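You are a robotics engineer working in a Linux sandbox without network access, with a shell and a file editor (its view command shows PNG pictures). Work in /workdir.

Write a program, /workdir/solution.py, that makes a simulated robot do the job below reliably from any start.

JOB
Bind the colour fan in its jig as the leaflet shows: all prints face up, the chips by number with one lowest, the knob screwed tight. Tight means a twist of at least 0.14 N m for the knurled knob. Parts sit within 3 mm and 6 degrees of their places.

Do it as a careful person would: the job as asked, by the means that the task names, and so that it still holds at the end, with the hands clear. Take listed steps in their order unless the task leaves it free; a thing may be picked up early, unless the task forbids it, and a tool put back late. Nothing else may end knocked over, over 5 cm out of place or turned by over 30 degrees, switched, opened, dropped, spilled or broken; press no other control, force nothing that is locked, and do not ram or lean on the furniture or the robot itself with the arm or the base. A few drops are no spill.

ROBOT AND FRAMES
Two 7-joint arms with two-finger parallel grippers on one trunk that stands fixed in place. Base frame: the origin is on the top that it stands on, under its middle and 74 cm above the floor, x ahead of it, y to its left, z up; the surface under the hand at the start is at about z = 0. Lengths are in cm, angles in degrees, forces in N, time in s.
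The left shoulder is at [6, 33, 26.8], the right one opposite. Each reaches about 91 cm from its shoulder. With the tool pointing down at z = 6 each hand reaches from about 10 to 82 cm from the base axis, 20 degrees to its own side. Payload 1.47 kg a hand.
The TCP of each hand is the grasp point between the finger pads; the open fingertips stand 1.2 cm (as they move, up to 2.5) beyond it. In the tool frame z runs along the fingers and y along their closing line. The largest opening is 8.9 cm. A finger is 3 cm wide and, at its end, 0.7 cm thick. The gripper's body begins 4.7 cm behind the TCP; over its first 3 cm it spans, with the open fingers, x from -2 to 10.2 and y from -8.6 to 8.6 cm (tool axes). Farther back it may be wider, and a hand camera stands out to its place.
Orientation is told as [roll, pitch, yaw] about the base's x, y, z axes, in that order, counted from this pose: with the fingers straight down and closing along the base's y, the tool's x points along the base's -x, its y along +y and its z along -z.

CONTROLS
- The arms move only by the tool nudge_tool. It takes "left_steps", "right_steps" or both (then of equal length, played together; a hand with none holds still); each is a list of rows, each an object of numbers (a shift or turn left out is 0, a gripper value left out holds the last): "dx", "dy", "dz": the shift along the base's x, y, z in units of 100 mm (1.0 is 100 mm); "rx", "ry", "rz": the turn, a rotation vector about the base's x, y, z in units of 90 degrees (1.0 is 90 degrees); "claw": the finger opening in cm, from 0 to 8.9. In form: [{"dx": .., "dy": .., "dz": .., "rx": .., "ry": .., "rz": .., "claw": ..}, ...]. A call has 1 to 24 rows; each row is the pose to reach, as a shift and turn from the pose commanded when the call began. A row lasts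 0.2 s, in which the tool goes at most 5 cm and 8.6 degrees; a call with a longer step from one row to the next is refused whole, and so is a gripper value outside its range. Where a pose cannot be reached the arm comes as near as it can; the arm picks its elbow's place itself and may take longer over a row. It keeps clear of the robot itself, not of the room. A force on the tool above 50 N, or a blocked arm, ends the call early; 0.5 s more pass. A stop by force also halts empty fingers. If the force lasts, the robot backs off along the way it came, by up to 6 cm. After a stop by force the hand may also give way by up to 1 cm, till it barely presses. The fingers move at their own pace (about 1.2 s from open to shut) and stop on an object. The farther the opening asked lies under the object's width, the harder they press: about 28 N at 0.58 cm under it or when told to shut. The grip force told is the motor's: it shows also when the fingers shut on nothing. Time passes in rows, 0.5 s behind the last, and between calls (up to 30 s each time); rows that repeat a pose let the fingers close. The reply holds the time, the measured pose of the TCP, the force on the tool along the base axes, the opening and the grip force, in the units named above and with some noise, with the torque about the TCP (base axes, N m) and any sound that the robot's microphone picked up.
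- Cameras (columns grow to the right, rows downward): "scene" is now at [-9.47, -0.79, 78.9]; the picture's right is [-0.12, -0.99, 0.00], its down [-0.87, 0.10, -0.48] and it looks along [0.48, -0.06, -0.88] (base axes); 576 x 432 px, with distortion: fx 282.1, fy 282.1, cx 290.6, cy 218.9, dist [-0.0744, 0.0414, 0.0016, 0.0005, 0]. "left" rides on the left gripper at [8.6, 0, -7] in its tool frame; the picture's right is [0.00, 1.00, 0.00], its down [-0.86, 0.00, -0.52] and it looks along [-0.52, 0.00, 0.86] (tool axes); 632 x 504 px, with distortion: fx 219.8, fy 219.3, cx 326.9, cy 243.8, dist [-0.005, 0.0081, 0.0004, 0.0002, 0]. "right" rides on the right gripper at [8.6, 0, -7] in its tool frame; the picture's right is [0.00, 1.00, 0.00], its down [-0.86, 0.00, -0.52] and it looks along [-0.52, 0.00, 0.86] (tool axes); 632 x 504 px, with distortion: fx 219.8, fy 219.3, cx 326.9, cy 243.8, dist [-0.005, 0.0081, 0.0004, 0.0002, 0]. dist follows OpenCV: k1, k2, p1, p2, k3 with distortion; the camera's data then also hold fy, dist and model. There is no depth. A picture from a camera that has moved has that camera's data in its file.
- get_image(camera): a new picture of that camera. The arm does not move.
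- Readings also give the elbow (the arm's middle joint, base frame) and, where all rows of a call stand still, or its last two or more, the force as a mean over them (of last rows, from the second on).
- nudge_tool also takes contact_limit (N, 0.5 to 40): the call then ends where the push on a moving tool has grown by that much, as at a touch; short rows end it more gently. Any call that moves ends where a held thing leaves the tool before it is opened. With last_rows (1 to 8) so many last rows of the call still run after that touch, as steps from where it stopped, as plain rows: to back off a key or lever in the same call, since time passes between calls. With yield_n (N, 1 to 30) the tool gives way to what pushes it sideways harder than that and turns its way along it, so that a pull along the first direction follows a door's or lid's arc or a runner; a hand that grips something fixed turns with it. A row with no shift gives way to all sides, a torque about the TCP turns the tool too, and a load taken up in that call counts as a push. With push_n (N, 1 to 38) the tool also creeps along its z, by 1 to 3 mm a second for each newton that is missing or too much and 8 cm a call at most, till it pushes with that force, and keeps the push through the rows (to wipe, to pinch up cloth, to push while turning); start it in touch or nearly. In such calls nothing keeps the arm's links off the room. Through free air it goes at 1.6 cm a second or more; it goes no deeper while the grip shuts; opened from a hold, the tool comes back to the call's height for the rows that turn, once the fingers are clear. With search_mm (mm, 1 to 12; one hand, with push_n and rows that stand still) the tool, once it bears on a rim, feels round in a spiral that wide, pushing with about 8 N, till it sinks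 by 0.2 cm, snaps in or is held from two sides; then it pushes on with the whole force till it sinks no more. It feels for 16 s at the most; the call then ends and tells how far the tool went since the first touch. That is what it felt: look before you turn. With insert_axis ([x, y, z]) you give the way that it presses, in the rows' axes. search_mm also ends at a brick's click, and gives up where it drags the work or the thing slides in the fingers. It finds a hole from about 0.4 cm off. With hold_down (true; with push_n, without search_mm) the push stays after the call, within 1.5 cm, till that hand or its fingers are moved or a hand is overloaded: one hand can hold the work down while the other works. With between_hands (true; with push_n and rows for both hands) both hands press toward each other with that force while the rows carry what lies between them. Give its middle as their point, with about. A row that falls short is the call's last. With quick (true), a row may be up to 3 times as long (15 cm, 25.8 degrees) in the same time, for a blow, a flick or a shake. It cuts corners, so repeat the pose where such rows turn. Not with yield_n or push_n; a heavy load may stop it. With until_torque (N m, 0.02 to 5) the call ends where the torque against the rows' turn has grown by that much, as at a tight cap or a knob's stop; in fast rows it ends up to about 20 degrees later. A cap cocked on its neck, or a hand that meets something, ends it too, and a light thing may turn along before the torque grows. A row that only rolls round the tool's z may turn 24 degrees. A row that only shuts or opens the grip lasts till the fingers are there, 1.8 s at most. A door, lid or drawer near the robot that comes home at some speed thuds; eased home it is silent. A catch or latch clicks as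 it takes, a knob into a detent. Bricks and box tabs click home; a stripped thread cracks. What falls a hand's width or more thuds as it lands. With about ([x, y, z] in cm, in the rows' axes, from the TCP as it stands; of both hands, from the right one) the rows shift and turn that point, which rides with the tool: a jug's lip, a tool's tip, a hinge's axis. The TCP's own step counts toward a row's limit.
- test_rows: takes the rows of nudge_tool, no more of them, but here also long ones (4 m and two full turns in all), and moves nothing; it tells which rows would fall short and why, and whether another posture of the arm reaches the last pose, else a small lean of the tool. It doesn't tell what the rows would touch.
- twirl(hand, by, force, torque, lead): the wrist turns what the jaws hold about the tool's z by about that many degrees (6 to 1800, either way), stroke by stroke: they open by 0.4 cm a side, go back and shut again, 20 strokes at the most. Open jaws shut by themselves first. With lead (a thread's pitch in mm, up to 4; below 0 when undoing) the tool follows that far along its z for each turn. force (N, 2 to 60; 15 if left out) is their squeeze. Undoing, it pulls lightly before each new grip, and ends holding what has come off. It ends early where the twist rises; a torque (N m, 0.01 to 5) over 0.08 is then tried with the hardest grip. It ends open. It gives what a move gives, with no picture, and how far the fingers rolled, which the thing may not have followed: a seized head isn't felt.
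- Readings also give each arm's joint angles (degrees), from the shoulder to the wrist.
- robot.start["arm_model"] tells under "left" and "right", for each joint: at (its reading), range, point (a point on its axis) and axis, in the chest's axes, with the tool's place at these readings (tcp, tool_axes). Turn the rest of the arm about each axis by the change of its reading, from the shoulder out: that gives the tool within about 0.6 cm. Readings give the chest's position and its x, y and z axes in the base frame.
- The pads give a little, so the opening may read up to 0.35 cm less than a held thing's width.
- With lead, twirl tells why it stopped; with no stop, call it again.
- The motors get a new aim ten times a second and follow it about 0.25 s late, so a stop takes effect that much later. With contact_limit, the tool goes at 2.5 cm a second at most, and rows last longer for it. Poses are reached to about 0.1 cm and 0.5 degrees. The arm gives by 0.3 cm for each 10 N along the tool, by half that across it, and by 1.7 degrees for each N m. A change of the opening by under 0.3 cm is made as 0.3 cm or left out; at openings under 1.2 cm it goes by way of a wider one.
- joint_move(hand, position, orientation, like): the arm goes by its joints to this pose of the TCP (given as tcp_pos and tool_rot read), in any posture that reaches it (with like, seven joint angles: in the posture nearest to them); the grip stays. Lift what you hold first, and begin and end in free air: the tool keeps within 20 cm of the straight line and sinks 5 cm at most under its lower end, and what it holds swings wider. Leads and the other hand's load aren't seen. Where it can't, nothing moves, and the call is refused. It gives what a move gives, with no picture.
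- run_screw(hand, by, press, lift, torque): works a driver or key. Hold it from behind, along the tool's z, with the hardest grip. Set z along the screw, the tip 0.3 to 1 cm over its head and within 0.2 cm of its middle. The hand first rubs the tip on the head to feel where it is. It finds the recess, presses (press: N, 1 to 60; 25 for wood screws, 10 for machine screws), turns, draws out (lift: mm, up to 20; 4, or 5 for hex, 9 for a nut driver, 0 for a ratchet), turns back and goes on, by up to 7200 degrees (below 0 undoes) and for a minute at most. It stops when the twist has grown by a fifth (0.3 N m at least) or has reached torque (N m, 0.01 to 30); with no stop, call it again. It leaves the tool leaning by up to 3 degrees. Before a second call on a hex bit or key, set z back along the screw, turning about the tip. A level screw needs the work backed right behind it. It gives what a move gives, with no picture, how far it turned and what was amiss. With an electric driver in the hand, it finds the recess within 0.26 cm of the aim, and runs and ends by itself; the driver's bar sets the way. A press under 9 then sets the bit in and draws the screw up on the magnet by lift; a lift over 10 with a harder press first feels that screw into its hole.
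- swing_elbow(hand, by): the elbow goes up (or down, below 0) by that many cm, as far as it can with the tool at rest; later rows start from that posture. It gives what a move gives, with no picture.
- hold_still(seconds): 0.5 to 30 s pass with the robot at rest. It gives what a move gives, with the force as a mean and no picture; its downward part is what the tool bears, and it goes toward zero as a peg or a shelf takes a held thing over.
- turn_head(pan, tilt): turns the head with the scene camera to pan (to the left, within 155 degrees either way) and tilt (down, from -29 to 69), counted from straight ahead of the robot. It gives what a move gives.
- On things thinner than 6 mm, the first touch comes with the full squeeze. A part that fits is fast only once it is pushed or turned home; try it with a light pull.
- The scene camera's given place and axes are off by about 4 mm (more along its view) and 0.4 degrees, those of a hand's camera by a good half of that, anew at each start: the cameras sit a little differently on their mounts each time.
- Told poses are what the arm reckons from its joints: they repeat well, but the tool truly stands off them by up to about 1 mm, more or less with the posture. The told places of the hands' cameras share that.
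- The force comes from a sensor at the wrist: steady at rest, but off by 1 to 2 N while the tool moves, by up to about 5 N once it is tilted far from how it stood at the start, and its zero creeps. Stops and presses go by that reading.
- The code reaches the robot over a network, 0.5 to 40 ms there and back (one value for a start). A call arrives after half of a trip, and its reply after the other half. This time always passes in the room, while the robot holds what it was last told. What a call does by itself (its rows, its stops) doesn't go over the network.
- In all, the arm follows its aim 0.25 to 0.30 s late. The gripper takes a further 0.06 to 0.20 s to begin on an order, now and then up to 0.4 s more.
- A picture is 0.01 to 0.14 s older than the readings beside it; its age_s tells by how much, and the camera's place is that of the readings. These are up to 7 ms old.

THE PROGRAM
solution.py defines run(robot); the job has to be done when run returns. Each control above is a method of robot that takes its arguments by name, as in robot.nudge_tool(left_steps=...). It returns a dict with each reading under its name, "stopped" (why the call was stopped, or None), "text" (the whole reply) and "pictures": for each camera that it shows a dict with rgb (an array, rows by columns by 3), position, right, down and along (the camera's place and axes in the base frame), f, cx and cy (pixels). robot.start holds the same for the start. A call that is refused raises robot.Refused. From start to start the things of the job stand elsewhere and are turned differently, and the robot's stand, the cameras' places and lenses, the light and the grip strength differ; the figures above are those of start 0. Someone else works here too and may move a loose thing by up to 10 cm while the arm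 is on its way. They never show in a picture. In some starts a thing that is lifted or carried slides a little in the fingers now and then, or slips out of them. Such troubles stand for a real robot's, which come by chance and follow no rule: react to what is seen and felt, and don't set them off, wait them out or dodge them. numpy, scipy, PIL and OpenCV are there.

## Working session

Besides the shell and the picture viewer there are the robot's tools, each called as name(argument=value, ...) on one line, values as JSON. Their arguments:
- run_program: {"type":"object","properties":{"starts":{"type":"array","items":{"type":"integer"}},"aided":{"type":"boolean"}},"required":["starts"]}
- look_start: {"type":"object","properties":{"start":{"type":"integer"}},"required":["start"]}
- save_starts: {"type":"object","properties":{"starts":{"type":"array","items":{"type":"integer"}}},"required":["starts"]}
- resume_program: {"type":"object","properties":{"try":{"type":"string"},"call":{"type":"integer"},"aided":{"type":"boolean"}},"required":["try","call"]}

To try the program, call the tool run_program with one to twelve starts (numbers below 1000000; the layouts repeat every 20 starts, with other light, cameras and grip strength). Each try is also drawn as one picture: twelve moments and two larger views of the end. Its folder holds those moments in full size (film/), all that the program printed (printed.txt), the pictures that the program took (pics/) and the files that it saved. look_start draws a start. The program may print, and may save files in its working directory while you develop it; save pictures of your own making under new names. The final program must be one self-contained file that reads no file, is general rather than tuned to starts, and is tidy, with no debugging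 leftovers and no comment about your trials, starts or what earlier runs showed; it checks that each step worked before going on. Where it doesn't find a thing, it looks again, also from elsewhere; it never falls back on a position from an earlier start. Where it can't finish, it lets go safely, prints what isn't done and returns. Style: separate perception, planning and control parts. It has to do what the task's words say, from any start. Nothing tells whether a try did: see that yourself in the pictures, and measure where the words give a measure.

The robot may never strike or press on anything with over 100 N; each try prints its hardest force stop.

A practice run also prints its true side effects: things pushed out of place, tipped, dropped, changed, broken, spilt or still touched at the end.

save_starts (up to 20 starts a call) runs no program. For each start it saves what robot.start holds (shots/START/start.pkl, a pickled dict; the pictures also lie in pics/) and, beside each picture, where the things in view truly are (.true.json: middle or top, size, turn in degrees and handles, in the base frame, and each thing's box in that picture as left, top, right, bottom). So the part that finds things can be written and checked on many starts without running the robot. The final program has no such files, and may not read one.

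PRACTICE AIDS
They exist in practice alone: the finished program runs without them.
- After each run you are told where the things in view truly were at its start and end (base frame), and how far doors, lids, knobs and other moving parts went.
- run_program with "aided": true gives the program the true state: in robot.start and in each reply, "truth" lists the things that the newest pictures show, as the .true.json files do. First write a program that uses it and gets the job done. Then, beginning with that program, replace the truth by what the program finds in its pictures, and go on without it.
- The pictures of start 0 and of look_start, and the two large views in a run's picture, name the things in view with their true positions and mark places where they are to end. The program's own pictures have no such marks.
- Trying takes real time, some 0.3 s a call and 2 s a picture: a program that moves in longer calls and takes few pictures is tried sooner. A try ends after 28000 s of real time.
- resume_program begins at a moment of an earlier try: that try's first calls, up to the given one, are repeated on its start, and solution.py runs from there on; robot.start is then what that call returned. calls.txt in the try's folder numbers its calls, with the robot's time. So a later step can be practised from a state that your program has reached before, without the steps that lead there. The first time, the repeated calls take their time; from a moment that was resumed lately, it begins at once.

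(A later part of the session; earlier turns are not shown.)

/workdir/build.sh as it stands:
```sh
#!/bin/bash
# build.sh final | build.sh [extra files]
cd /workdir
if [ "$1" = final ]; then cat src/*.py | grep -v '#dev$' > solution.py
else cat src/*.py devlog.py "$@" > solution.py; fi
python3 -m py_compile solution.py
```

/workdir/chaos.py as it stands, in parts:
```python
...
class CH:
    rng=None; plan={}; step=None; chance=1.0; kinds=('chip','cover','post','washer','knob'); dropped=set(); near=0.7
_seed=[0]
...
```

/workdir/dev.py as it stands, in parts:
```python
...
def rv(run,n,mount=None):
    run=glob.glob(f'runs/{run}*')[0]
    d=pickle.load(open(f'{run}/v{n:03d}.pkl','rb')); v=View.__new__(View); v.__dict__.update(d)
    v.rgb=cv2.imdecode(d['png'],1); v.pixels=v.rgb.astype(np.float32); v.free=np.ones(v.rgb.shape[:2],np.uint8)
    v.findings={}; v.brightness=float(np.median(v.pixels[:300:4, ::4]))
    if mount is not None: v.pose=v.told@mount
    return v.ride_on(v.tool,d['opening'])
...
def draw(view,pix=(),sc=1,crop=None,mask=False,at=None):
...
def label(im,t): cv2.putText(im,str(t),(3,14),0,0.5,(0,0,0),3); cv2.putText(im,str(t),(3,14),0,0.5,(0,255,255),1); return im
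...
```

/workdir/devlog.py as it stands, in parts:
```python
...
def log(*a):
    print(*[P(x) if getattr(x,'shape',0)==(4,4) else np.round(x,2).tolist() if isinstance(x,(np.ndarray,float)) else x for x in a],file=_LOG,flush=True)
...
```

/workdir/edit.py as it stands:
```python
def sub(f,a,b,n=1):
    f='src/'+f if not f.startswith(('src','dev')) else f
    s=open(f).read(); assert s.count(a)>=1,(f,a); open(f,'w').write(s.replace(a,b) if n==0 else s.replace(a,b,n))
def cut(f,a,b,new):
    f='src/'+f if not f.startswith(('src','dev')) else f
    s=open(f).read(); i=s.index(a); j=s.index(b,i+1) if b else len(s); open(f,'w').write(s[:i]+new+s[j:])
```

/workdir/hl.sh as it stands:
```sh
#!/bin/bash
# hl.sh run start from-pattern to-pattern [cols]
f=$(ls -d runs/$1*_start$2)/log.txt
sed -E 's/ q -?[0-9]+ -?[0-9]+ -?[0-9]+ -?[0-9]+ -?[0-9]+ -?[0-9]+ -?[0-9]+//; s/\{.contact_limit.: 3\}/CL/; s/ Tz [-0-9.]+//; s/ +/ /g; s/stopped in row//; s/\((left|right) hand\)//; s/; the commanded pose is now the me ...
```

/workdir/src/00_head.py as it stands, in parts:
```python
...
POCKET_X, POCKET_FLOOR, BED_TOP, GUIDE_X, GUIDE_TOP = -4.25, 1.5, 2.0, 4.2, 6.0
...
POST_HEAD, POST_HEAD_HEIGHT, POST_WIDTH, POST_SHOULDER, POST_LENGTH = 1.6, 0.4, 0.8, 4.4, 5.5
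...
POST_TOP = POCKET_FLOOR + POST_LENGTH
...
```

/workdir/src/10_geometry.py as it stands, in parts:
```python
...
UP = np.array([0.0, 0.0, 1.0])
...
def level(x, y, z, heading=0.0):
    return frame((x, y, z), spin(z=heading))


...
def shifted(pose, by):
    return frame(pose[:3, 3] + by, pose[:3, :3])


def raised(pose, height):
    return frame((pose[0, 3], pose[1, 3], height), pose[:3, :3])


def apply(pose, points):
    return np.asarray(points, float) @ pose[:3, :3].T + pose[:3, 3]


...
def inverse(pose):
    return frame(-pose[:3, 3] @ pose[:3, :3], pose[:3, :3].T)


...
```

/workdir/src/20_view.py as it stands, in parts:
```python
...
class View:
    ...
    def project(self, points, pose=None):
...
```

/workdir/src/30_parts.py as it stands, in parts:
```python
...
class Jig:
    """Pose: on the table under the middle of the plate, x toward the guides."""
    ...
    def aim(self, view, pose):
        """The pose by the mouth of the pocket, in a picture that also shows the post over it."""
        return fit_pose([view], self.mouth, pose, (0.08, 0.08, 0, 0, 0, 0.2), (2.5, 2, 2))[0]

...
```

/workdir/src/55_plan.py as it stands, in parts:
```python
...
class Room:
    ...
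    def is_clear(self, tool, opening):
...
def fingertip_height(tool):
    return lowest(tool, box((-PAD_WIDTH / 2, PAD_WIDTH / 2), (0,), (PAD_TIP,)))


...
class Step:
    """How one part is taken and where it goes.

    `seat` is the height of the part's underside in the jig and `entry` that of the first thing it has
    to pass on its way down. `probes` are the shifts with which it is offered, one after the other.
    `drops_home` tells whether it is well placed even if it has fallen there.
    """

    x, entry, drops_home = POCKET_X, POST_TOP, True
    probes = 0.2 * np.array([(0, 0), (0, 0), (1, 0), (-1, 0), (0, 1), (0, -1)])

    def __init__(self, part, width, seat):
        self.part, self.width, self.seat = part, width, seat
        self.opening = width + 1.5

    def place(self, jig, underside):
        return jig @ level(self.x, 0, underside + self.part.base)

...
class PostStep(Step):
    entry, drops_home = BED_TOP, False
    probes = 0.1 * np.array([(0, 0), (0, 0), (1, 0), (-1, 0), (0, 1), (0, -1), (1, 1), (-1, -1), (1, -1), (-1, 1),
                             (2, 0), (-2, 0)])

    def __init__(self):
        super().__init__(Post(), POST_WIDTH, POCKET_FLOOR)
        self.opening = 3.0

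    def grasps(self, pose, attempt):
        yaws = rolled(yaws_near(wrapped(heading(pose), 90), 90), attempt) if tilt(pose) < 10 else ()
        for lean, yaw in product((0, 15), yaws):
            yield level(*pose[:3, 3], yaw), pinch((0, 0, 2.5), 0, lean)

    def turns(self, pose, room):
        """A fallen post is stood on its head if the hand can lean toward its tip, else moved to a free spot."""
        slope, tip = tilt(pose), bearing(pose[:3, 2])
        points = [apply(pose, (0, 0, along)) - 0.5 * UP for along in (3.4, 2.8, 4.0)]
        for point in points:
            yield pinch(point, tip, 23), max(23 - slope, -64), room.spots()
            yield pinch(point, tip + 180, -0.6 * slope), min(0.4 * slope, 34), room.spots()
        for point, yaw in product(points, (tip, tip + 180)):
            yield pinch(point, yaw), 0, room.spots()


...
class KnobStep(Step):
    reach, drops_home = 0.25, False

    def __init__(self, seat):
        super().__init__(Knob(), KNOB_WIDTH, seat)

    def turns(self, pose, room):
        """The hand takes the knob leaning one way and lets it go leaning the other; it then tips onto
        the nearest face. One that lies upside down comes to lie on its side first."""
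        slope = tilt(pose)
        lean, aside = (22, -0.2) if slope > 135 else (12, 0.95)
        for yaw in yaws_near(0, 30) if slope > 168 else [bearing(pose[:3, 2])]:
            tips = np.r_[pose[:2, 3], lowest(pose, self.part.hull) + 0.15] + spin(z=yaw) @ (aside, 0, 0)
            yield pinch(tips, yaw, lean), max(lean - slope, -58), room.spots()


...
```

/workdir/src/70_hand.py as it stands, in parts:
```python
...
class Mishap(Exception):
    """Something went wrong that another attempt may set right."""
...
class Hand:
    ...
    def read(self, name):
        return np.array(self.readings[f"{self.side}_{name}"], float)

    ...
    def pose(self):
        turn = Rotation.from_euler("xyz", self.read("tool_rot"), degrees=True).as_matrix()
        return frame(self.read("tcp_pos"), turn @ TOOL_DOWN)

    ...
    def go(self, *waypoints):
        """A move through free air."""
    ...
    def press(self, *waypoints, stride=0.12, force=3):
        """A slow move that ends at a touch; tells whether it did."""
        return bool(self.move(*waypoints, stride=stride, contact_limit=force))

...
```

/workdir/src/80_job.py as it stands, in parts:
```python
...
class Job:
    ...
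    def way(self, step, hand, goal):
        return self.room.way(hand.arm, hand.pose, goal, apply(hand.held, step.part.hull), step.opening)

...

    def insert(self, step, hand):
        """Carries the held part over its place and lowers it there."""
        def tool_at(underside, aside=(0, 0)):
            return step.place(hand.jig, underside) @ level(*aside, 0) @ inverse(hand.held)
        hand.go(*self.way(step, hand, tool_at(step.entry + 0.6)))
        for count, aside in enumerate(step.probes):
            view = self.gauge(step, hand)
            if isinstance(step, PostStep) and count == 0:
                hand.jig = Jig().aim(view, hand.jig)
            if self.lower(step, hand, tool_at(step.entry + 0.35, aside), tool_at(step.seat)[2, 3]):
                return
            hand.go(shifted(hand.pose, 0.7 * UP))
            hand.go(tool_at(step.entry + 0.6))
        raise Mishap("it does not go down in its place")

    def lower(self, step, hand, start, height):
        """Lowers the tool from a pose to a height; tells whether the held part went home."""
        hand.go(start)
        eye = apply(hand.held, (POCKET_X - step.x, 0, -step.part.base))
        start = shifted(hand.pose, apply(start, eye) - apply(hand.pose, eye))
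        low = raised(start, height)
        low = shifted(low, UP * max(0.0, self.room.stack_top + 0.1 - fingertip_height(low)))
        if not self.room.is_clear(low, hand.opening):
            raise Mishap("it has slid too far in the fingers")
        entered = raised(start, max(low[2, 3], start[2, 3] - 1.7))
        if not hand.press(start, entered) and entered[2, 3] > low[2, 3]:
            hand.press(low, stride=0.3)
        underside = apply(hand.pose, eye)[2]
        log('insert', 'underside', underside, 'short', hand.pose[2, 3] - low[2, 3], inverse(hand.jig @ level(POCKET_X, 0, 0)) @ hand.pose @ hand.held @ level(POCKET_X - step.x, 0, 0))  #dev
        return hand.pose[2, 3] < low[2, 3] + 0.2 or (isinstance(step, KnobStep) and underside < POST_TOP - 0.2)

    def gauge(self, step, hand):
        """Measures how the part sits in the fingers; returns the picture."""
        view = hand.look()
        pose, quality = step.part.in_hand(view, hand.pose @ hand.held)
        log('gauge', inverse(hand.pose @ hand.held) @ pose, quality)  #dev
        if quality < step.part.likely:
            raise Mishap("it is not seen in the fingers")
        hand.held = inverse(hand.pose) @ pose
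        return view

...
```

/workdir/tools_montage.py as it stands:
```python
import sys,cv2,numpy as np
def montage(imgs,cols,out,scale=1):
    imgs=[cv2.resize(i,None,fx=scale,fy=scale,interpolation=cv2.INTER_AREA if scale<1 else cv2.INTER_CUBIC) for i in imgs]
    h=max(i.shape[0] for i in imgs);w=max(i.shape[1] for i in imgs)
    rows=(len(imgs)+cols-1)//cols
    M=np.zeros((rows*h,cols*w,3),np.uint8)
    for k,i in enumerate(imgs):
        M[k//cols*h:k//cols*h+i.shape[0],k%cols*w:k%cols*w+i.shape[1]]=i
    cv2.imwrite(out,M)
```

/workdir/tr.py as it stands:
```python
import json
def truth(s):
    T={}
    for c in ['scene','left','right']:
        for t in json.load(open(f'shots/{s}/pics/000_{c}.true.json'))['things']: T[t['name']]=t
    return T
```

```bash
cd /workdir; python3 - <<'E'
from dev import *
ims=[]
for n in (19,20,24,30):
    v=rv('025_start17',n)
    ims.append(label(draw(v,[],3.2,(70,70),at=v.project(apply(v.tool,(0,0,3.5)))),n))
cv2.imwrite('v/a.png',np.hstack(ims[:3]))
E
./hl.sh 025 17 "====== post" "====== back" 150 | grep -E "gauge|insert|MISHAP|check|fetch" | cut -c1-120; ./hl.sh 025 11 "====== chip 7" "====== chip 8" 160 | grep -E "gauge|insert|check" | tail -3
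```

```text
fetch right (35.11 -33.83 1.20 | 0.0 0.0 -1.9) take (35.11 -33.83 6.20 | 180.0 0.0 -1.9) leave (26.60 -1.00 7.10 | 180.0
gauge (0.31 -0.01 -0.02 | 0.3 1.4 -0.7) 0.78
insert underside 2.33 short 0.83 (0.03 0.05 2.33 | -0.2 0.2 0.4)
gauge (-0.04 -0.01 -0.00 | 0.0 0.4 -0.6) 0.87
insert underside 2.34 short 0.84 (-0.04 -0.03 2.34 | -0.3 0.0 -0.0)
gauge (-0.01 0.00 -0.00 | -0.0 -0.1 -0.1) 0.91
insert underside 2.32 short 0.82 (0.09 0.04 2.32 | 0.2 -0.1 -0.1)
gauge (0.02 -0.00 -0.01 | 0.0 0.2 -0.2) 0.91
insert underside 2.33 short 0.83 (-0.10 0.06 2.33 | -0.3 0.1 -0.3)
gauge (-0.04 0.00 -0.01 | 0.4 4.5 0.4) 0.91
insert underside 2.4 short 0.9 (-0.02 0.10 2.40 | 0.1 0.0 -0.3)
gauge (-0.04 0.00 -0.00 | 0.3 0.0 -0.2) 0.96
insert underside 2.4 short 0.89 (-0.02 -0.16 2.40 | -0.1 -0.1 0.0)
gauge (0.01 0.03 -0.00 | -0.1 0.0 0.2) 0.83
insert underside 2.4 short 0.9 (0.11 0.10 2.40 | -0.2 -0.1 -0.3)
gauge (-0.01 -0.01 -0.00 | 0.3 -0.1 -0.5) 0.96
insert underside 2.41 short 0.91 (-0.14 -0.08 2.41 | -0.3 -0.1 -0.2)
gauge (0.03 -0.01 -0.00 | 0.0 -0.0 -0.4) 0.83
insert underside 2.39 short 0.89 (0.14 -0.08 2.39 | 0.2 -0.0 -0.1)
gauge (-0.03 0.01 0.00 | 0.6 0.3 0.5) 0.88
insert underside 2.39 short 0.9 (-0.13 0.10 2.39 | -0.2 0.3 -0.2)
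gauge (0.01 -0.01 -0.00 | 0.3 0.2 -0.1) 0.92
insert underside 2.33 short 0.83 (0.23 -0.03 2.33 | -0.3 -0.4 0.3)
gauge (-0.01 -0.02 -0.00 | -0.1 -0.2 -0.7) 0.92
insert underside 2.4 short 0.9 (-0.24 -0.02 2.40 | 0.0 -0.0 0.1)
MISHAP post it does not go down in its place
fetch right (34.80 -33.86 1.20 | 0.0 0.0 -101.2) take (34.80 -33.86 6.20 | -180.0 0.0 -101.2) leave (26.43 -1.02 7.10 | 
gauge (-0.06 -0.00 -0.00 | 0.3 0.1 0.4) 0.9
insert underside 1.5 short -0.0 (-0.03 -0.06 1.50 | -0.0 0.3 0.2)
check (-0.07 -0.03 -0.01 | 0.3 1.3 0.6) 0.72
gauge (0.01 0.06 -0.01 | -0.0 -0.0 0.0) 0.89
insert underside 4.21 short -0.01 (-0.03 0.19 4.45 | -0.3 0.1 -0.1)
check (-0.00 0.12 -0.06 | -0.0 1.1 0.2) 0.94
```

View /workdir/v/a.png

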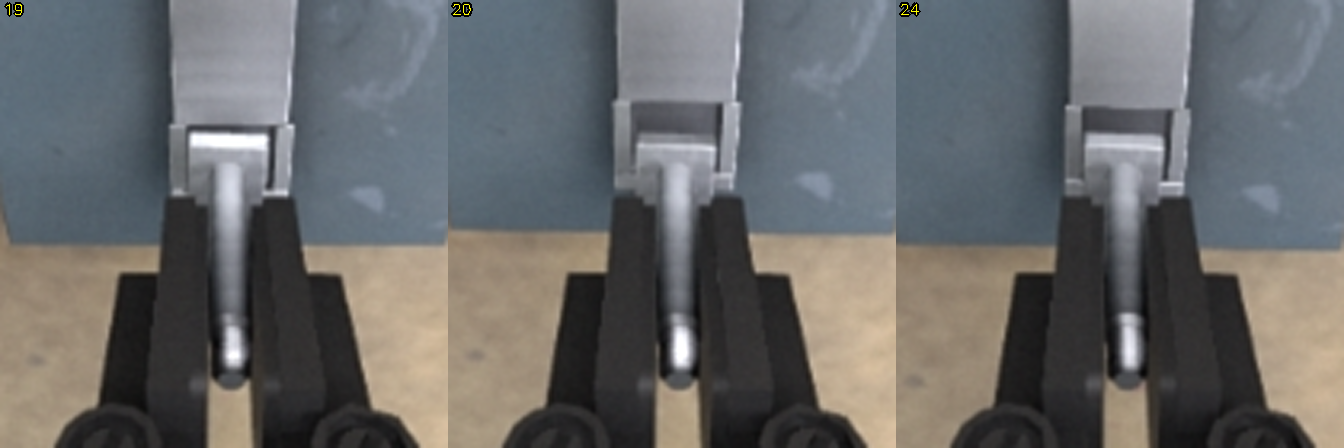

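```bash
cd /workdir; cat > t43.py <<'E'
import re,sys,glob,numpy as np
np.set_printoptions(precision=2,suppress=True,linewidth=170)
for f in sorted(sum([glob.glob(f'runs/{r}*/log.txt') for r in sys.argv[1:]],[])):
    part=''; G={}; C={}; first=True; big=[]
    for l in open(f):
        if l.startswith('====='): part=l[10:].strip()
        if l.startswith('fetch'): side=l.split()[1]; first=True
        a=list(map(float,re.findall(r'-?\d+\.\d+',l)))
        strip='chip' in part or 'cover' in part
        if l.startswith('gauge') and first:
            first=False
            if strip: G.setdefault(side,[]).append(a[:6])
            if max(abs(a[0]),abs(a[2]))>0.2: big.append((part,a))
        if l.startswith('check') and strip: C.setdefault(side,[]).append(a[:6])
    print(f.split('/')[1],*[f"{s[0]} g {np.median(G[s],0)[:3]} sd{np.std(G[s],0)[1]:.2f} c {np.median(C[s],0)[:3]}" for s in G if s in C])
    for b in big: print('      ',b)
E
python3 t43.py 025 020 019 018 | cut -c1-170
```

```text
Traceback (most recent call last):
  File "/workdir/t43.py", line 14, in <module>
    if l.startswith('check') and strip: C.setdefault(side,[]).append(a[:6])
                                                     ^^^^
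NameError: name 'side' is not defined. Did you mean: 'slice'?
```

```bash
cd /workdir; python3 t43.py 025 020 019 2>&1| cut -c1-170
```

```text
Traceback (most recent call last):
  File "/workdir/t43.py", line 14, in <module>
    if l.startswith('check') and strip: C.setdefault(side,[]).append(a[:6])
                                                     ^^^^
NameError: name 'side' is not defined. Did you mean: 'slice'?
```

```bash
cd /workdir; sed -i "s/part=''; G={}/side='?'; part=''; G={}/" t43.py; python3 t43.py 025 020 019 2>&1| cut -c1-170
```

```text
019_start10
019_start11
019_start26
019_start4
019_start5
019_start8
020_start12 l g [ 0.    0.07 -0.06] sd0.01 c [ 0.04  0.06 -0.06] r g [-0.05 -0.01 -0.03] sd0.01 c [ 0.03 -0.05 -0.06]
020_start14 l g [-0.05  0.08 -0.01] sd0.01 c [ 0.03  0.02 -0.07] r g [-0.04  0.02  0.  ] sd0.01 c [ 0.    0.   -0.04]
020_start15 l g [-0.05  0.12 -0.01] sd0.01 c [ 0.03 -0.02 -0.04] r g [-0.03 -0.01 -0.02] sd0.01 c [-0.02  0.01 -0.05]
020_start16 l g [-0.02 -0.16  0.01] sd0.02 c [ 0.03 -0.04 -0.04] r g [-0.06 -0.07  0.01] sd0.02 c [ 0.03 -0.01 -0.02]
020_start18 l g [-0.02  0.04  0.04] sd0.02 c [-0.02 -0.02 -0.01] r g [-0.04  0.    0.06] sd0.01 c [ 0.02 -0.01  0.01]
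020_start19 l g [-0.04  0.15  0.  ] sd0.01 c [ 0.02  0.04 -0.07] r g [-0.03  0.02 -0.01] sd0.02 c [ 0.03  0.05 -0.02]
025_start1 l g [-0.04 -0.04 -0.01] sd0.02 c [ 0.04 -0.01 -0.01] r g [-0.05 -0.01 -0.05] sd0.02 c [-0.04 -0.02 -0.09]
025_start11 l g [-0.04  0.13  0.03] sd0.01 c [-0.01  0.01 -0.01] r g [0.03 0.07 0.04] sd0.01 c [-0.02 -0.02  0.07]
025_start12 l g [-0.05  0.01 -0.04] sd0.01 c [-0.01  0.04 -0.06] r g [-0.03  0.01 -0.03] sd0.02 c [-0.01  0.03 -0.05]
025_start15 l g [-0.03  0.08  0.04] sd0.01 c [0.06 0.01 0.01] r g [-0.04  0.01  0.06] sd0.02 c [ 0.   -0.04  0.  ]
025_start17 l g [-0.05 -0.02 -0.05] sd0.00 c [ 0.    0.   -0.04] r g [0.   0.02 0.  ] sd0.02 c [-0.03 -0.03 -0.02]
       ('post', [0.31, -0.01, -0.02, 0.3, 1.4, -0.7, 0.78])
025_start19 l g [-0.06  0.12 -0.02] sd0.02 c [ 0.02 -0.   -0.08] r g [-0.04  0.07 -0.01] sd0.02 c [ 0.03 -0.01 -0.02]
025_start3 l g [-0.04  0.02  0.  ] sd0.02 c [ 0.01  0.01 -0.01] r g [-0.03  0.02  0.01] sd0.01 c [ 0.01  0.01 -0.03]
       ('chip 1', [-0.05, -0.0, -0.3, 0.1, -0.7, 0.0, 1.0])
025_start7 l g [-0.05 -0.08 -0.02] sd0.02 c [ 0.04  0.   -0.06] r g [-0.02  0.04  0.04] sd0.02 c [ 0.03 -0.03  0.04]
```

```bash
cd /workdir; python3 - <<'E'
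from edit import *
cut('80_job.py',"    def insert(self, step, hand):","    def gauge(",'''    def insert(self, step, hand):
        """Carries the held part over its place and lowers it there."""
        def tool_at(underside, aside=(0, 0)):
            return step.place(hand.jig, underside) @ level(*aside, 0) @ inverse(hand.held)
        hand.go(*self.way(step, hand, tool_at(step.entry + 0.6)))
        for count, aside in enumerate(step.probes):
            view = self.gauge(step, hand)
            if isinstance(step, PostStep) and count == 0:
                hand.jig = Jig().aim(view, hand.jig)
            if self.lower(step, hand, tool_at(step.entry + 0.35, aside), tool_at(step.seat)[2, 3]):
                return
            early = apply(hand.pose @ hand.held, step.eye)[2] - step.entry
            if early > 0.15:
                # The part has slid down in the fingers.
                hand.held = inverse(hand.pose) @ shifted(hand.pose @ hand.held, -early * UP)
            hand.go(shifted(hand.pose, 0.7 * UP))
            hand.go(tool_at(step.entry + 0.6))
        raise Mishap("it does not go down in its place")

    def lower(self, step, hand, start, height):
        """Lowers the tool from a pose to a height; tells whether the held part went in."""
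        hand.go(start)
        eye = apply(hand.held, step.eye)
        start = shifted(hand.pose, apply(start, eye) - apply(hand.pose, eye))
        low = raised(start, height)
        low = shifted(low, UP * max(0.0, self.room.stack_top + 0.1 - fingertip_height(low)))
        if not self.room.is_clear(low, hand.opening):
            raise Mishap("it has slid too far in the fingers")
        entered = raised(start, max(low[2, 3], start[2, 3] - 1.8))
        if not hand.press(start, entered) and entered[2, 3] > low[2, 3]:
            hand.press(low, stride=0.3, force=7)
        log('insert', 'underside', apply(hand.pose, eye)[2], 'short', hand.pose[2, 3] - low[2, 3], inverse(hand.jig @ level(POCKET_X, 0, 0)) @ hand.pose @ hand.held @ level(POCKET_X - step.x, 0, 0))  #dev
        return hand.pose[2, 3] < low[2, 3] + 0.2 or apply(hand.pose, eye)[2] < step.caught

''')
sub('55_plan.py','''    `seat` is the height of the part's underside in the jig and `entry` that of the first thing it has
    to pass on its way down. `probes` are the shifts with which it is offered, one after the other.
    `drops_home` tells whether it is well placed even if it has fallen there.
    """

    x, entry, drops_home = POCKET_X, POST_TOP, True
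''','''    `seat` is the height of the part's underside in the jig, `entry` that of the first thing it has to pass
    on its way down, and `caught` that from which it can only go home. `eye` is the point of its underside
    that goes over the pocket. `probes` are the shifts with which it is offered, one after the other.
    `drops_home` tells whether it is well placed even if it has fallen there.
    """

    x, entry, caught, drops_home = POCKET_X, POST_TOP, POCKET_FLOOR + POST_SHOULDER - 0.25, True
''')
sub('55_plan.py',"        self.opening = width + 1.5\n","        self.opening = width + 1.5\n        self.eye = POCKET_X - self.x, 0, -part.base\n")
sub('55_plan.py',"    entry, drops_home = BED_TOP, False\n","    entry, caught, drops_home = BED_TOP, POCKET_FLOOR + 0.2, False\n")
sub('55_plan.py',"    reach, drops_home = 0.25, False\n","    reach, caught, drops_home = 0.25, POST_TOP - 0.2, False\n")
E
sed -i "s/kinds=('chip','cover','post','washer','knob')/kinds=('chip','cover')/" chaos.py; ./build.sh chaos.py; ./hl.sh 025 17 "====== chip 2" "====== chip 3" 150 | grep -E "gauge|insert|MISHAP|check|fetch|inspect|drag|left the" | cut -c1-190
```

```text
fetch left (23.82 17.51 2.24 | 0.0 0.0 4.8) take (24.32 17.56 4.15 | 180.0 0.0 4.8) leave (30.98 -0.99 5.29 | 180.0 0.0 0.0)
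 #200 l nudge t 241.8 30.95 -0.85 10.01 | 0.1 0.0 -179.7 F 0.5 -0.1 0.3 gap 3.13 0.1 STOP  9 : the held thing left the tool 
MISHAP chip 2 it slipped out of the fingers
inspect chip 2 (30.48 -0.99 2.78 | 0.0 0.0 0.0) -> (28.77 2.92 1.26 | -0.6 0.3 5.1) 0.91
inspect chip 2 (28.76 2.92 1.24 | 0.0 0.0 5.1) -> (28.78 2.91 1.26 | -0.4 0.3 5.1) 0.98
drag right (28.72 3.50 3.74 | 180.0 0.0 95.1) [6.0, 0.0, 0.0]
inspect chip 2 (32.03 2.96 1.24 | 0.0 0.0 5.1) -> (28.64 3.08 1.27 | 0.1 0.3 2.7) 0.99
drag left (28.63 3.08 3.74 | 180.0 0.0 92.7) [-6.0, -0.0, -0.0]
inspect chip 2 (22.56 3.07 1.24 | 0.0 0.0 2.7) -> (23.18 2.98 1.35 | 0.0 -0.2 2.9) 1.0
fetch right (23.19 2.97 1.44 | 0.0 0.0 2.9) take (22.49 2.94 3.35 | 180.0 0.0 2.9) leave (29.93 -1.00 5.29 | 180.0 0.0 0.3)
gauge (-0.06 0.02 -0.18 | 0.2 0.2 0.3) 0.98
insert underside 2.76 short -0.02 (0.00 -0.02 3.00 | 0.1 0.7 0.5)
check (-0.03 -0.01 -0.05 | 0.0 1.0 0.4) 0.92
```

run_program(starts=[0,2,5,8,14,16])

```text
start 0: the program ran to its end; ended at 744 s after 466 calls; force stops 0; side effects: none; picture: runs/026_start0/film.png
truly, at the start (base frame, cm): binding post middle [40.9, -38.5, 3.9], turned -88.0 degrees; back cover middle [40.2, 28.4, 2.2], turned -87.0 degrees; red chip middle [28.7, -25.8, 2.1], turned -88.0 degrees; orange chip middle [26.7, 14.5, 2.1], turned -87.0 degrees; yellow chip middle [42.9, -25.2, 2.1], turned -88.0 degrees; green chip middle [41.3, 8.7, 2.1], turned -87.0 degrees; teal chip middle [26.0, 27.7, 2.1], turned -87.0 degrees; blue chip middle [29.2, -39.0, 2.1], turned -88.0 degrees; purple chip middle [40.5, 21.8, 2.1], turned -87.0 degrees; pink chip middle [28.4, -19.2, 2.1], turned -88.0 degrees; brown chip middle [27.1, 7.9, 2.1], turned -87.0 degrees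; grey chip middle [42.6, -18.6, 2.1], turned -88.0 degrees; silver chip middle [26.4, 21.1, 2.1], turned -87.0 degrees; white chip middle [40.9, 15.3, 2.1], turned -87.0 degrees; title cover middle [29.0, -32.4, 2.2], turned -88.0 degrees; nylon washer middle [40.2, -32.1, 2.1], turned -88.0 degrees
truly, at the end (base frame, cm): binding post middle [26.7, -6.0, 4.2], turned -89.0 degrees; back cover middle [30.7, -6.0, 2.2], turned -90.0 degrees; red chip middle [29.6, -12.7, 0.7], turned -90.0 degrees; orange chip middle [26.7, 14.5, 2.1], turned -87.0 degrees; yellow chip middle [42.8, -26.2, 2.1], turned -86.0 degrees; green chip middle [41.3, 8.7, 2.1], turned -87.0 degrees; teal chip middle [26.0, 27.7, 2.1], turned -87.0 degrees; blue chip middle [29.6, -40.3, 2.1], turned -86.0 degrees; purple chip middle [40.5, 21.8, 2.1], turned -87.0 degrees; pink chip middle [28.3, -20.6, 2.1], turned -86.0 degrees; brown chip middle [27.1, 7.9, 2.1], turned -87.0 degrees; grey chip middle [42.3, -19.7, 2.1], turned -86.0 degrees; silver chip middle [26.4, 21.1, 2.1], turned -87.0 degrees; white chip middle [40.9, 15.3, 2.1], turned -87.0 degrees; title cover middle [29.2, -33.7, 2.2], turned -86.0 degrees; nylon washer middle [40.3, -33.2, 2.1], turned -86.0 degrees
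chip 1|356|calls|CHAOS
Stopped: the chip 1 could not be put in place. Not done: chip 1, chip 2, chip 3, chip 4, chip 5, chip 6, chip 7, chip 8, chip 9, chip 10, chip 11, chip 12, title cover, washer, knob.
cpu 85 calls 466 looks 97

start 2: the program ran to its end; ended at 957 s after 606 calls; force stops 0; side effects: none; picture: runs/026_start2/film.png
truly, at the start (base frame, cm): binding post middle [30.7, -38.7, 3.9], turned -37.0 degrees; back cover middle [34.5, 28.5, 2.2], turned -93.0 degrees; red chip middle [23.7, -27.3, 2.1], turned -97.0 degrees; orange chip middle [19.7, 16.1, 2.1], turned -93.0 degrees; yellow chip middle [37.8, -29.0, 2.1], turned -97.0 degrees; green chip middle [33.5, 8.8, 2.1], turned -93.0 degrees; teal chip middle [20.4, 29.3, 2.1], turned -93.0 degrees; blue chip middle [22.1, -40.4, 2.1], turned -97.0 degrees; purple chip middle [34.2, 22.0, 2.1], turned -93.0 degrees; pink chip middle [24.5, -20.7, 2.1], turned -97.0 degrees; brown chip middle [19.4, 9.5, 2.1], turned -93.0 degrees; grey chip middle [38.6, -22.4, 2.1], turned -97.0 degrees; silver chip middle [20.0, 22.7, 2.1], turned -93.0 degrees; white chip middle [33.9, 15.4, 2.1], turned -93.0 degrees; title cover middle [22.9, -33.9, 2.2], turned -97.0 degrees; nylon washer middle [34.0, -35.4, 2.1], turned -97.0 degrees
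truly, at the end (base frame, cm): binding post middle [21.7, -6.0, 4.2], turned 0.0 degrees; back cover middle [25.7, -6.0, 2.2], turned -90.0 degrees; red chip middle [20.6, -13.3, 0.1], turned 90.0 degrees; orange chip middle [19.7, 16.1, 2.1], turned -93.0 degrees; yellow chip middle [37.8, -29.1, 2.1], turned -96.0 degrees; green chip middle [33.5, 8.8, 2.1], turned -93.0 degrees; teal chip middle [20.4, 29.3, 2.1], turned -93.0 degrees; blue chip middle [22.2, -40.7, 2.1], turned -96.0 degrees; purple chip middle [34.2, 22.0, 2.1], turned -93.0 degrees; pink chip middle [24.4, -21.0, 2.1], turned -96.0 degrees; brown chip middle [19.4, 9.5, 2.1], turned -93.0 degrees; grey chip middle [38.5, -22.6, 2.1], turned -96.0 degrees; silver chip middle [20.0, 22.7, 2.1], turned -93.0 degrees; white chip middle [33.9, 15.4, 2.1], turned -93.0 degrees; title cover middle [22.9, -34.1, 2.2], turned -96.0 degrees; nylon washer middle [34.0, -35.6, 2.1], turned -96.0 degrees
back cover|115|calls|CHAOS|it slipped o
chip 1|393|calls|CHAOS
Stopped: the chip 1 could not be put in place. Not done: chip 1, chip 2, chip 3, chip 4, chip 5, chip 6, chip 7, chip 8, chip 9, chip 10, chip 11, chip 12, title cover, washer, knob.
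cpu 74 calls 606 looks 119

start 5: the program ran to its end; ended at 591 s after 398 calls; force stops 0; side effects: none; picture: runs/026_start5/film.png
truly, at the start (base frame, cm): binding post middle [41.0, -33.4, 3.9], turned -90.0 degrees; back cover middle [37.8, 34.5, 2.2], turned -81.0 degrees; red chip middle [29.3, -20.2, 2.1], turned -90.0 degrees; orange chip middle [25.8, 19.2, 2.1], turned -81.0 degrees; yellow chip middle [43.5, -20.2, 2.1], turned -90.0 degrees; green chip middle [40.9, 14.9, 2.1], turned -81.0 degrees; teal chip middle [23.7, 32.3, 2.1], turned -81.0 degrees; blue chip middle [29.3, -33.4, 2.1], turned -90.0 degrees; purple chip middle [38.8, 28.0, 2.1], turned -81.0 degrees; pink chip middle [29.3, -13.6, 2.1], turned -90.0 degrees; brown chip middle [26.8, 12.7, 2.1], turned -81.0 degrees; grey chip middle [43.5, -13.6, 2.1], turned -90.0 degrees; silver chip middle [24.8, 25.8, 2.1], turned -81.0 degrees; white chip middle [39.8, 21.5, 2.1], turned -81.0 degrees; title cover middle [29.3, -26.8, 2.2], turned -90.0 degrees; nylon washer middle [40.5, -27.0, 2.1], turned -90.0 degrees
truly, at the end (base frame, cm): binding post middle [26.7, -1.0, 4.2], turned -90.0 degrees; back cover middle [31.8, 7.7, 0.2], turned -84.0 degrees; red chip middle [29.3, -20.2, 2.1], turned -90.0 degrees; orange chip middle [25.7, 20.3, 2.1], turned -82.0 degrees; yellow chip middle [43.5, -20.2, 2.1], turned -90.0 degrees; green chip middle [40.5, 15.8, 2.1], turned -82.0 degrees; teal chip middle [23.8, 33.3, 2.1], turned -82.0 degrees; blue chip middle [29.3, -33.4, 2.1], turned -90.0 degrees; purple chip middle [38.8, 28.8, 2.1], turned -82.0 degrees; pink chip middle [29.3, -13.6, 2.1], turned -90.0 degrees; brown chip middle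 [26.6, 13.9, 2.1], turned -82.0 degrees; grey chip middle [43.5, -13.6, 2.1], turned -90.0 degrees; silver chip middle [24.7, 26.9, 2.1], turned -82.0 degrees; white chip middle [39.6, 22.3, 2.1], turned -83.0 degrees; title cover middle [29.3, -26.8, 2.2], turned -90.0 degrees; nylon washer middle [40.5, -27.0, 2.1], turned -90.0 degrees
back cover|323|calls|CHAOS|something is|something is|something is|something is|something is|something is|something is|something is|something is|something is|something is|something is|something is|something is
Stopped: the back cover could not be put in place. Not done: back cover, chip 1, chip 2, chip 3, chip 4, chip 5, chip 6, chip 7, chip 8, chip 9, chip 10, chip 11, chip 12, title cover, washer, knob.
cpu 48 calls 398 looks 107

start 8: the program ran to its end; ended at 726 s after 444 calls; force stops 0; side effects: none; picture: runs/026_start8/film.png
truly, at the start (base frame, cm): binding post middle [34.9, -34.0, 3.9], turned -94.0 degrees; back cover middle [36.4, 32.3, 2.2], turned -83.0 degrees; red chip middle [24.1, -20.1, 2.1], turned -94.0 degrees; orange chip middle [23.8, 17.5, 2.1], turned -83.0 degrees; yellow chip middle [38.3, -21.0, 2.1], turned -94.0 degrees; green chip middle [38.7, 12.7, 2.1], turned -83.0 degrees; teal chip middle [22.2, 30.6, 2.1], turned -83.0 degrees; blue chip middle [23.3, -33.3, 2.1], turned -94.0 degrees; purple chip middle [37.1, 25.8, 2.1], turned -83.0 degrees; pink chip middle [24.5, -13.5, 2.1], turned -94.0 degrees; brown chip middle [24.6, 11.0, 2.1], turned -83.0 degrees; grey chip middle [38.7, -14.4, 2.1], turned -94.0 degrees; silver chip middle [23.0, 24.1, 2.1], turned -83.0 degrees; white chip middle [37.9, 19.2, 2.1], turned -83.0 degrees; title cover middle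 [23.7, -26.7, 2.2], turned -94.0 degrees; nylon washer middle [34.9, -27.6, 2.1], turned -94.0 degrees
truly, at the end (base frame, cm): binding post middle [21.8, -1.0, 4.2], turned -90.0 degrees; back cover middle [24.7, 5.6, 0.8], turned -90.0 degrees; red chip middle [24.1, -20.1, 2.1], turned -94.0 degrees; orange chip middle [23.6, 19.7, 2.1], turned -86.0 degrees; yellow chip middle [38.3, -21.0, 2.1], turned -94.0 degrees; green chip middle [37.9, 14.0, 2.1], turned -88.0 degrees; teal chip middle [22.8, 32.9, 2.1], turned -87.0 degrees; blue chip middle [23.3, -33.3, 2.1], turned -94.0 degrees; purple chip middle [37.3, 27.1, 2.1], turned -88.0 degrees; pink chip middle [24.5, -13.5, 2.1], turned -94.0 degrees; brown chip middle [24.0, 13.2, 2.1], turned -87.0 degrees; grey chip middle [38.7, -14.4, 2.1], turned -94.0 degrees; silver chip middle [23.2, 26.3, 2.1], turned -86.0 degrees; white chip middle [37.6, 20.6, 2.1], turned -88.0 degrees; title cover middle [23.7, -26.7, 2.2], turned -94.0 degrees; nylon washer middle [34.9, -27.6, 2.1], turned -94.0 degrees
back cover|370|calls|CHAOS
Stopped: the back cover could not be put in place. Not done: back cover, chip 1, chip 2, chip 3, chip 4, chip 5, chip 6, chip 7, chip 8, chip 9, chip 10, chip 11, chip 12, title cover, washer, knob.
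cpu 99 calls 444 looks 96

start 14: the program ran to its end; ended at 609 s after 413 calls; force stops 0; side effects: none; picture: runs/026_start14/film.png
truly, at the start (base frame, cm): binding post middle [29.0, -27.7, 3.9], turned 53.0 degrees; back cover middle [37.8, 38.7, 2.2], turned -102.0 degrees; red chip middle [18.3, -16.6, 2.1], turned -87.0 degrees; orange chip middle [21.1, 28.7, 2.1], turned -102.0 degrees; yellow chip middle [32.5, -15.8, 2.1], turned -87.0 degrees; green chip middle [33.6, 19.3, 2.1], turned -102.0 degrees; teal chip middle [23.9, 41.6, 2.1], turned -102.0 degrees; blue chip middle [19.0, -29.7, 2.1], turned -87.0 degrees; purple chip middle [36.4, 32.2, 2.1], turned -102.0 degrees; pink chip middle [18.0, -10.0, 2.1], turned -87.0 degrees; brown chip middle [19.7, 22.3, 2.1], turned -102.0 degrees; grey chip middle [32.2, -9.2, 2.1], turned -87.0 degrees; silver chip middle [22.5, 35.2, 2.1], turned -102.0 degrees; white chip middle [35.0, 25.8, 2.1], turned -102.0 degrees; title cover middle [18.7, -23.2, 2.2], turned -87.0 degrees; nylon washer middle [29.9, -22.8, 2.1], turned -87.0 degrees
truly, at the end (base frame, cm): binding post middle [21.7, 4.1, 4.2], turned 89.0 degrees; back cover middle [24.3, 12.5, 0.2], turned 90.0 degrees; red chip middle [18.3, -16.6, 2.1], turned -87.0 degrees; orange chip middle [21.1, 28.7, 2.1], turned -102.0 degrees; yellow chip middle [32.5, -15.8, 2.1], turned -87.0 degrees; green chip middle [33.6, 19.3, 2.1], turned -102.0 degrees; teal chip middle [23.9, 41.6, 2.1], turned -102.0 degrees; blue chip middle [19.0, -29.7, 2.1], turned -87.0 degrees; purple chip middle [36.4, 32.2, 2.1], turned -102.0 degrees; pink chip middle [18.0, -10.0, 2.1], turned -87.0 degrees; brown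 chip middle [19.8, 22.3, 2.1], turned -102.0 degrees; grey chip middle [32.2, -9.2, 2.1], turned -87.0 degrees; silver chip middle [22.5, 35.2, 2.1], turned -102.0 degrees; white chip middle [35.0, 25.8, 2.1], turned -102.0 degrees; title cover middle [18.7, -23.2, 2.2], turned -87.0 degrees; nylon washer middle [29.9, -22.8, 2.1], turned -87.0 degrees
back cover|334|calls|CHAOS|something is|something is|something is|something is|something is|something is|something is|something is
Stopped: the back cover could not be put in place. Not done: back cover, chip 1, chip 2, chip 3, chip 4, chip 5, chip 6, chip 7, chip 8, chip 9, chip 10, chip 11, chip 12, title cover, washer, knob.
cpu 51 calls 413 looks 99

start 16: the program ran to its end; ended at 669 s after 451 calls; force stops 0; side effects: none; picture: runs/026_start16/film.png
truly, at the start (base frame, cm): binding post middle [33.1, -33.6, 3.9], turned -10.0 degrees; back cover middle [34.2, 31.9, 2.2], turned -86.0 degrees; red chip middle [22.0, -21.2, 2.1], turned -83.0 degrees; orange chip middle [20.9, 17.8, 2.1], turned -86.0 degrees; yellow chip middle [36.1, -19.4, 2.1], turned -83.0 degrees; green chip middle [35.5, 12.2, 2.1], turned -86.0 degrees; teal chip middle [20.0, 31.0, 2.1], turned -86.0 degrees; blue chip middle [23.7, -34.3, 2.1], turned -83.0 degrees; purple chip middle [34.6, 25.4, 2.1], turned -86.0 degrees; pink chip middle [21.2, -14.7, 2.1], turned -83.0 degrees; brown chip middle [21.3, 11.2, 2.1], turned -86.0 degrees; grey chip middle [35.3, -12.9, 2.1], turned -83.0 degrees; silver chip middle [20.4, 24.4, 2.1], turned -86.0 degrees; white chip middle [35.0, 18.8, 2.1], turned -86.0 degrees; title cover middle [22.8, -27.8, 2.2], turned -83.0 degrees; nylon washer middle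 [34.0, -26.6, 2.1], turned -83.0 degrees
truly, at the end (base frame, cm): binding post middle [21.8, -1.0, 4.2], turned 0.0 degrees; back cover middle [28.1, 5.1, 0.9], turned 89.0 degrees; red chip middle [22.0, -21.2, 2.1], turned -83.0 degrees; orange chip middle [21.0, 19.1, 2.1], turned -85.0 degrees; yellow chip middle [36.1, -19.4, 2.1], turned -83.0 degrees; green chip middle [35.5, 13.5, 2.1], turned -86.0 degrees; teal chip middle [20.0, 32.2, 2.1], turned -85.0 degrees; blue chip middle [23.7, -34.3, 2.1], turned -83.0 degrees; purple chip middle [34.6, 26.7, 2.1], turned -86.0 degrees; pink chip middle [21.2, -14.7, 2.1], turned -83.0 degrees; brown chip middle [21.5, 12.5, 2.1], turned -85.0 degrees; grey chip middle [35.3, -12.9, 2.1], turned -83.0 degrees; silver chip middle [20.5, 25.6, 2.1], turned -85.0 degrees; white chip middle [35.1, 20.1, 2.1], turned -86.0 degrees; title cover middle [22.8, -27.8, 2.2], turned -83.0 degrees; nylon washer middle [34.0, -26.6, 2.1], turned -83.0 degrees
back cover|356|calls|CHAOS|something is|something is|something is
Stopped: the back cover could not be put in place. Not done: back cover, chip 1, chip 2, chip 3, chip 4, chip 5, chip 6, chip 7, chip 8, chip 9, chip 10, chip 11, chip 12, title cover, washer, knob.
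cpu 71 calls 451 looks 100
```

```bash
cd /workdir; cat > cl.sh <<'E'
#!/bin/bash
# cl.sh run start [n]: chaos summary of the last part
f=$(ls -d runs/$1*_start$2)/log.txt
n=$(grep -n "^=====" $f | tail -1 | cut -d: -f1)
tail -n +$n $f | grep -E "CHAOS drop|RESULT|MISHAP|^drag|^fetch|push_n.*contact" | sed -E 's/ q -?[0-9]+ .*(STOP|$)/ \1/; s/.*push_n.* t [0-9.]+ ([-0-9. ]+)\|.* F ([-0-9. ]+) Tz.*/   end \1 F \2/; s/(back cover|title cover|chip [0-9]+) //; s/180.0/180/g; s/ 0\.0/ 0/g' | cut -c1-${4:-130} | head -${3:-30}
E
chmod +x cl.sh; for s in 0 2 5; do echo == $s; ./cl.sh 026 $s 17; done
```

```text
== 0
fetch right (28.64 -25.83 2.24 | 0 0 2.6) take (29.14 -25.81 4.15 | 180 0 2.6) leave (31.12 -6.04 5.05 | 180 0 0.2)
CHAOS drop (-0.74 -4.66 7.96 | -0.3 0.2 0.6)
MISHAP CHAOS
RESULT (-1.02 -6.44 0.94 | 22.5 -0.3 -0.2) 0.97
drag right (30.12 -12.51 2.74 | 180 0 0.2) [6.0, 05, 0]
   end 30.65 -12.47 3.49  F 0.6 -0.5 1.1
RESULT (-0.48 -6.42 0.99 | 23.1 -0.4 -0.2) 0.97
drag right (30.66 -12.48 2.77 | 180 0 0.3) [-6.0, -0.05, -0.0]
   end 29.05 -12.54 3.45  F -1.0 -0.1 1.7
RESULT (-1.46 -6.39 1.01 | 23.2 -0.1 -0.2) 0.97
drag right (29.68 -12.47 2.81 | 180 0 0.3) [0.0, -3.0, 0]
   end 29.74 -15.16 2.66  F -0.7 0 -0.2
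RESULT (-1.46 -6.41 1.02 | 22.5 -0.5 -0.4) 0.99
drag right (29.68 -12.48 2.80 | 180 0 0.1) [0.02, -2.5, -0.0]
   end 29.73 -14.95 2.44  F -0.3 0.2 -0.2
RESULT (-1.45 -6.47 1.02 | 22.1 -0.7 -0.3) 0.96
drag right (29.69 -12.54 2.79 | 180 0 0.1) [0.02, -2.5, -0.0]
== 2
fetch right (23.63 -27.31 2.24 | 0 0 -6.3) take (24.65 -27.42 4.17 | 180 12.0 -6.3) leave (26.68 -5.93 5.07 | 180 12.0 0.7)
CHAOS drop (-0.63 -3.39 7.96 | 0.3 -0.2 -1.3)
MISHAP CHAOS
RESULT (-0.53 -7.28 0.55 | -161.2 -0.4 -1.3) 1.0
drag right (25.25 -12.76 2.68 | 180 0 -1.6) [6.0, -0.04, 0]
   end 26.48 -12.74 2.68  F 0.1 -0.6 0.5
RESULT (0.49 -7.26 02 | -179.7 -0.5 -0.2) 0.84
drag right (26.25 -13.35 2.71 | 180 0 89.5) [-6.0, 04, -0.0]
   end 20.29 -13.32 2.68  F 1.3 -1.1 4.0
RESULT (-3.78 -7.18 -0.02 | -179.5 -0.5 1.2) 0.88
drag right (21.99 -13.24 2.66 | 180 0 90.9) [6.0, -0.04, 0]
   end 23.5 -13.22 2.7  F 0.3 -0.7 0.9
RESULT (-2.87 -7.18 01 | -180 -0.3 1.3) 0.88
drag left (22.90 -13.25 2.72 | 180 0 -89.1) [-6.0, 04, -0.0]
   end 16.89 -13.25 2.7  F 1.2 0.2 3.6
RESULT (-8.01 -7.40 -0.01 | -179.8 -0.4 1.6) 0.94
drag left (17.75 -13.43 2.68 | 180 0 -88.8) [6.0, -0.04, 0]
== 5
fetch left (38.00 34.36 2.30 | 0 0 8.5) take (38.49 34.43 4.15 | 180 0 8.5) leave (31.30 -1.03 4.75 | 180 0 -0.3)
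CHAOS drop (0.88 6.22 8.06 | -0.0 0.2 1.8)
MISHAP CHAOS
RESULT (0.59 6.79 0.96 | -13.5 3.0 8.4) 0.92
fetch left (31.67 5.75 0.96 | -13.5 3.0 8.1) take (31.01 6.10 2.79 | 166.5 3.0 8.1) leave (30.10 -1.02 4.75 | 180 0 -0.3)
MISHAP something is in the way of the fingers
RESULT (0.62 6.79 0.94 | -12.9 2.9 8.3) 0.94
fetch left (31.70 5.75 0.94 | -12.9 2.9 8.0) take (31.05 6.08 2.77 | 167.1 2.9 8.0) leave (30.10 -1.02 4.75 | 180 0 -0.3)
MISHAP something is in the way of the fingers
RESULT (0.62 6.81 0.92 | -13.6 2.8 8.4) 0.94
fetch left (31.70 5.78 0.92 | -13.6 2.8 8.1) take (31.04 6.12 2.75 | 166.4 2.8 8.1) leave (30.10 -1.02 4.75 | 180 0 -0.3)
MISHAP something is in the way of the fingers
RESULT (0.61 6.80 0.94 | -13.6 2.8 8.4) 0.91
drag left (31.74 5.47 2.75 | 180 0 8.1) [6.0, -0.03, 0]
   end 32.24 5.49 3.65  F 1.0 0.3 1.2
RESULT (0.92 6.80 0.90 | -13.9 2.9 7.7) 0.92
fetch left (32.01 5.76 0.90 | -13.9 2.9 7.4) take (31.35 6.12 2.73 | 166.1 2.9 7.4) leave (30.10 -1.02 4.75 | 180 0 -0.3)
```

```bash
cd /workdir; python3 - <<'E'
from dev import *
ims=[]
for s in (0,2,5,8,14,16):
    run=f'026_start{s}'
    L=open(f'runs/{run}/log.txt').read().split('\n')
    i=max(k for k,l in enumerate(L) if 'CHAOS drop' in l)
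    j=[k for k,l in enumerate(L) if k>i and l.startswith('RESULT')][0]
    n=[int(l.split(' v')[1][:3]) for l in L[i:j] if ' look ' in l][-1]
    v=rv(run,n)
    ims.append(label(draw(v,[],1.15,(185,150),at=(326,200)),s))
cv2.imwrite('v/a.png',np.vstack([np.hstack(ims[:3]),np.hstack(ims[3:])]))
E
```

```text
(no output)
```

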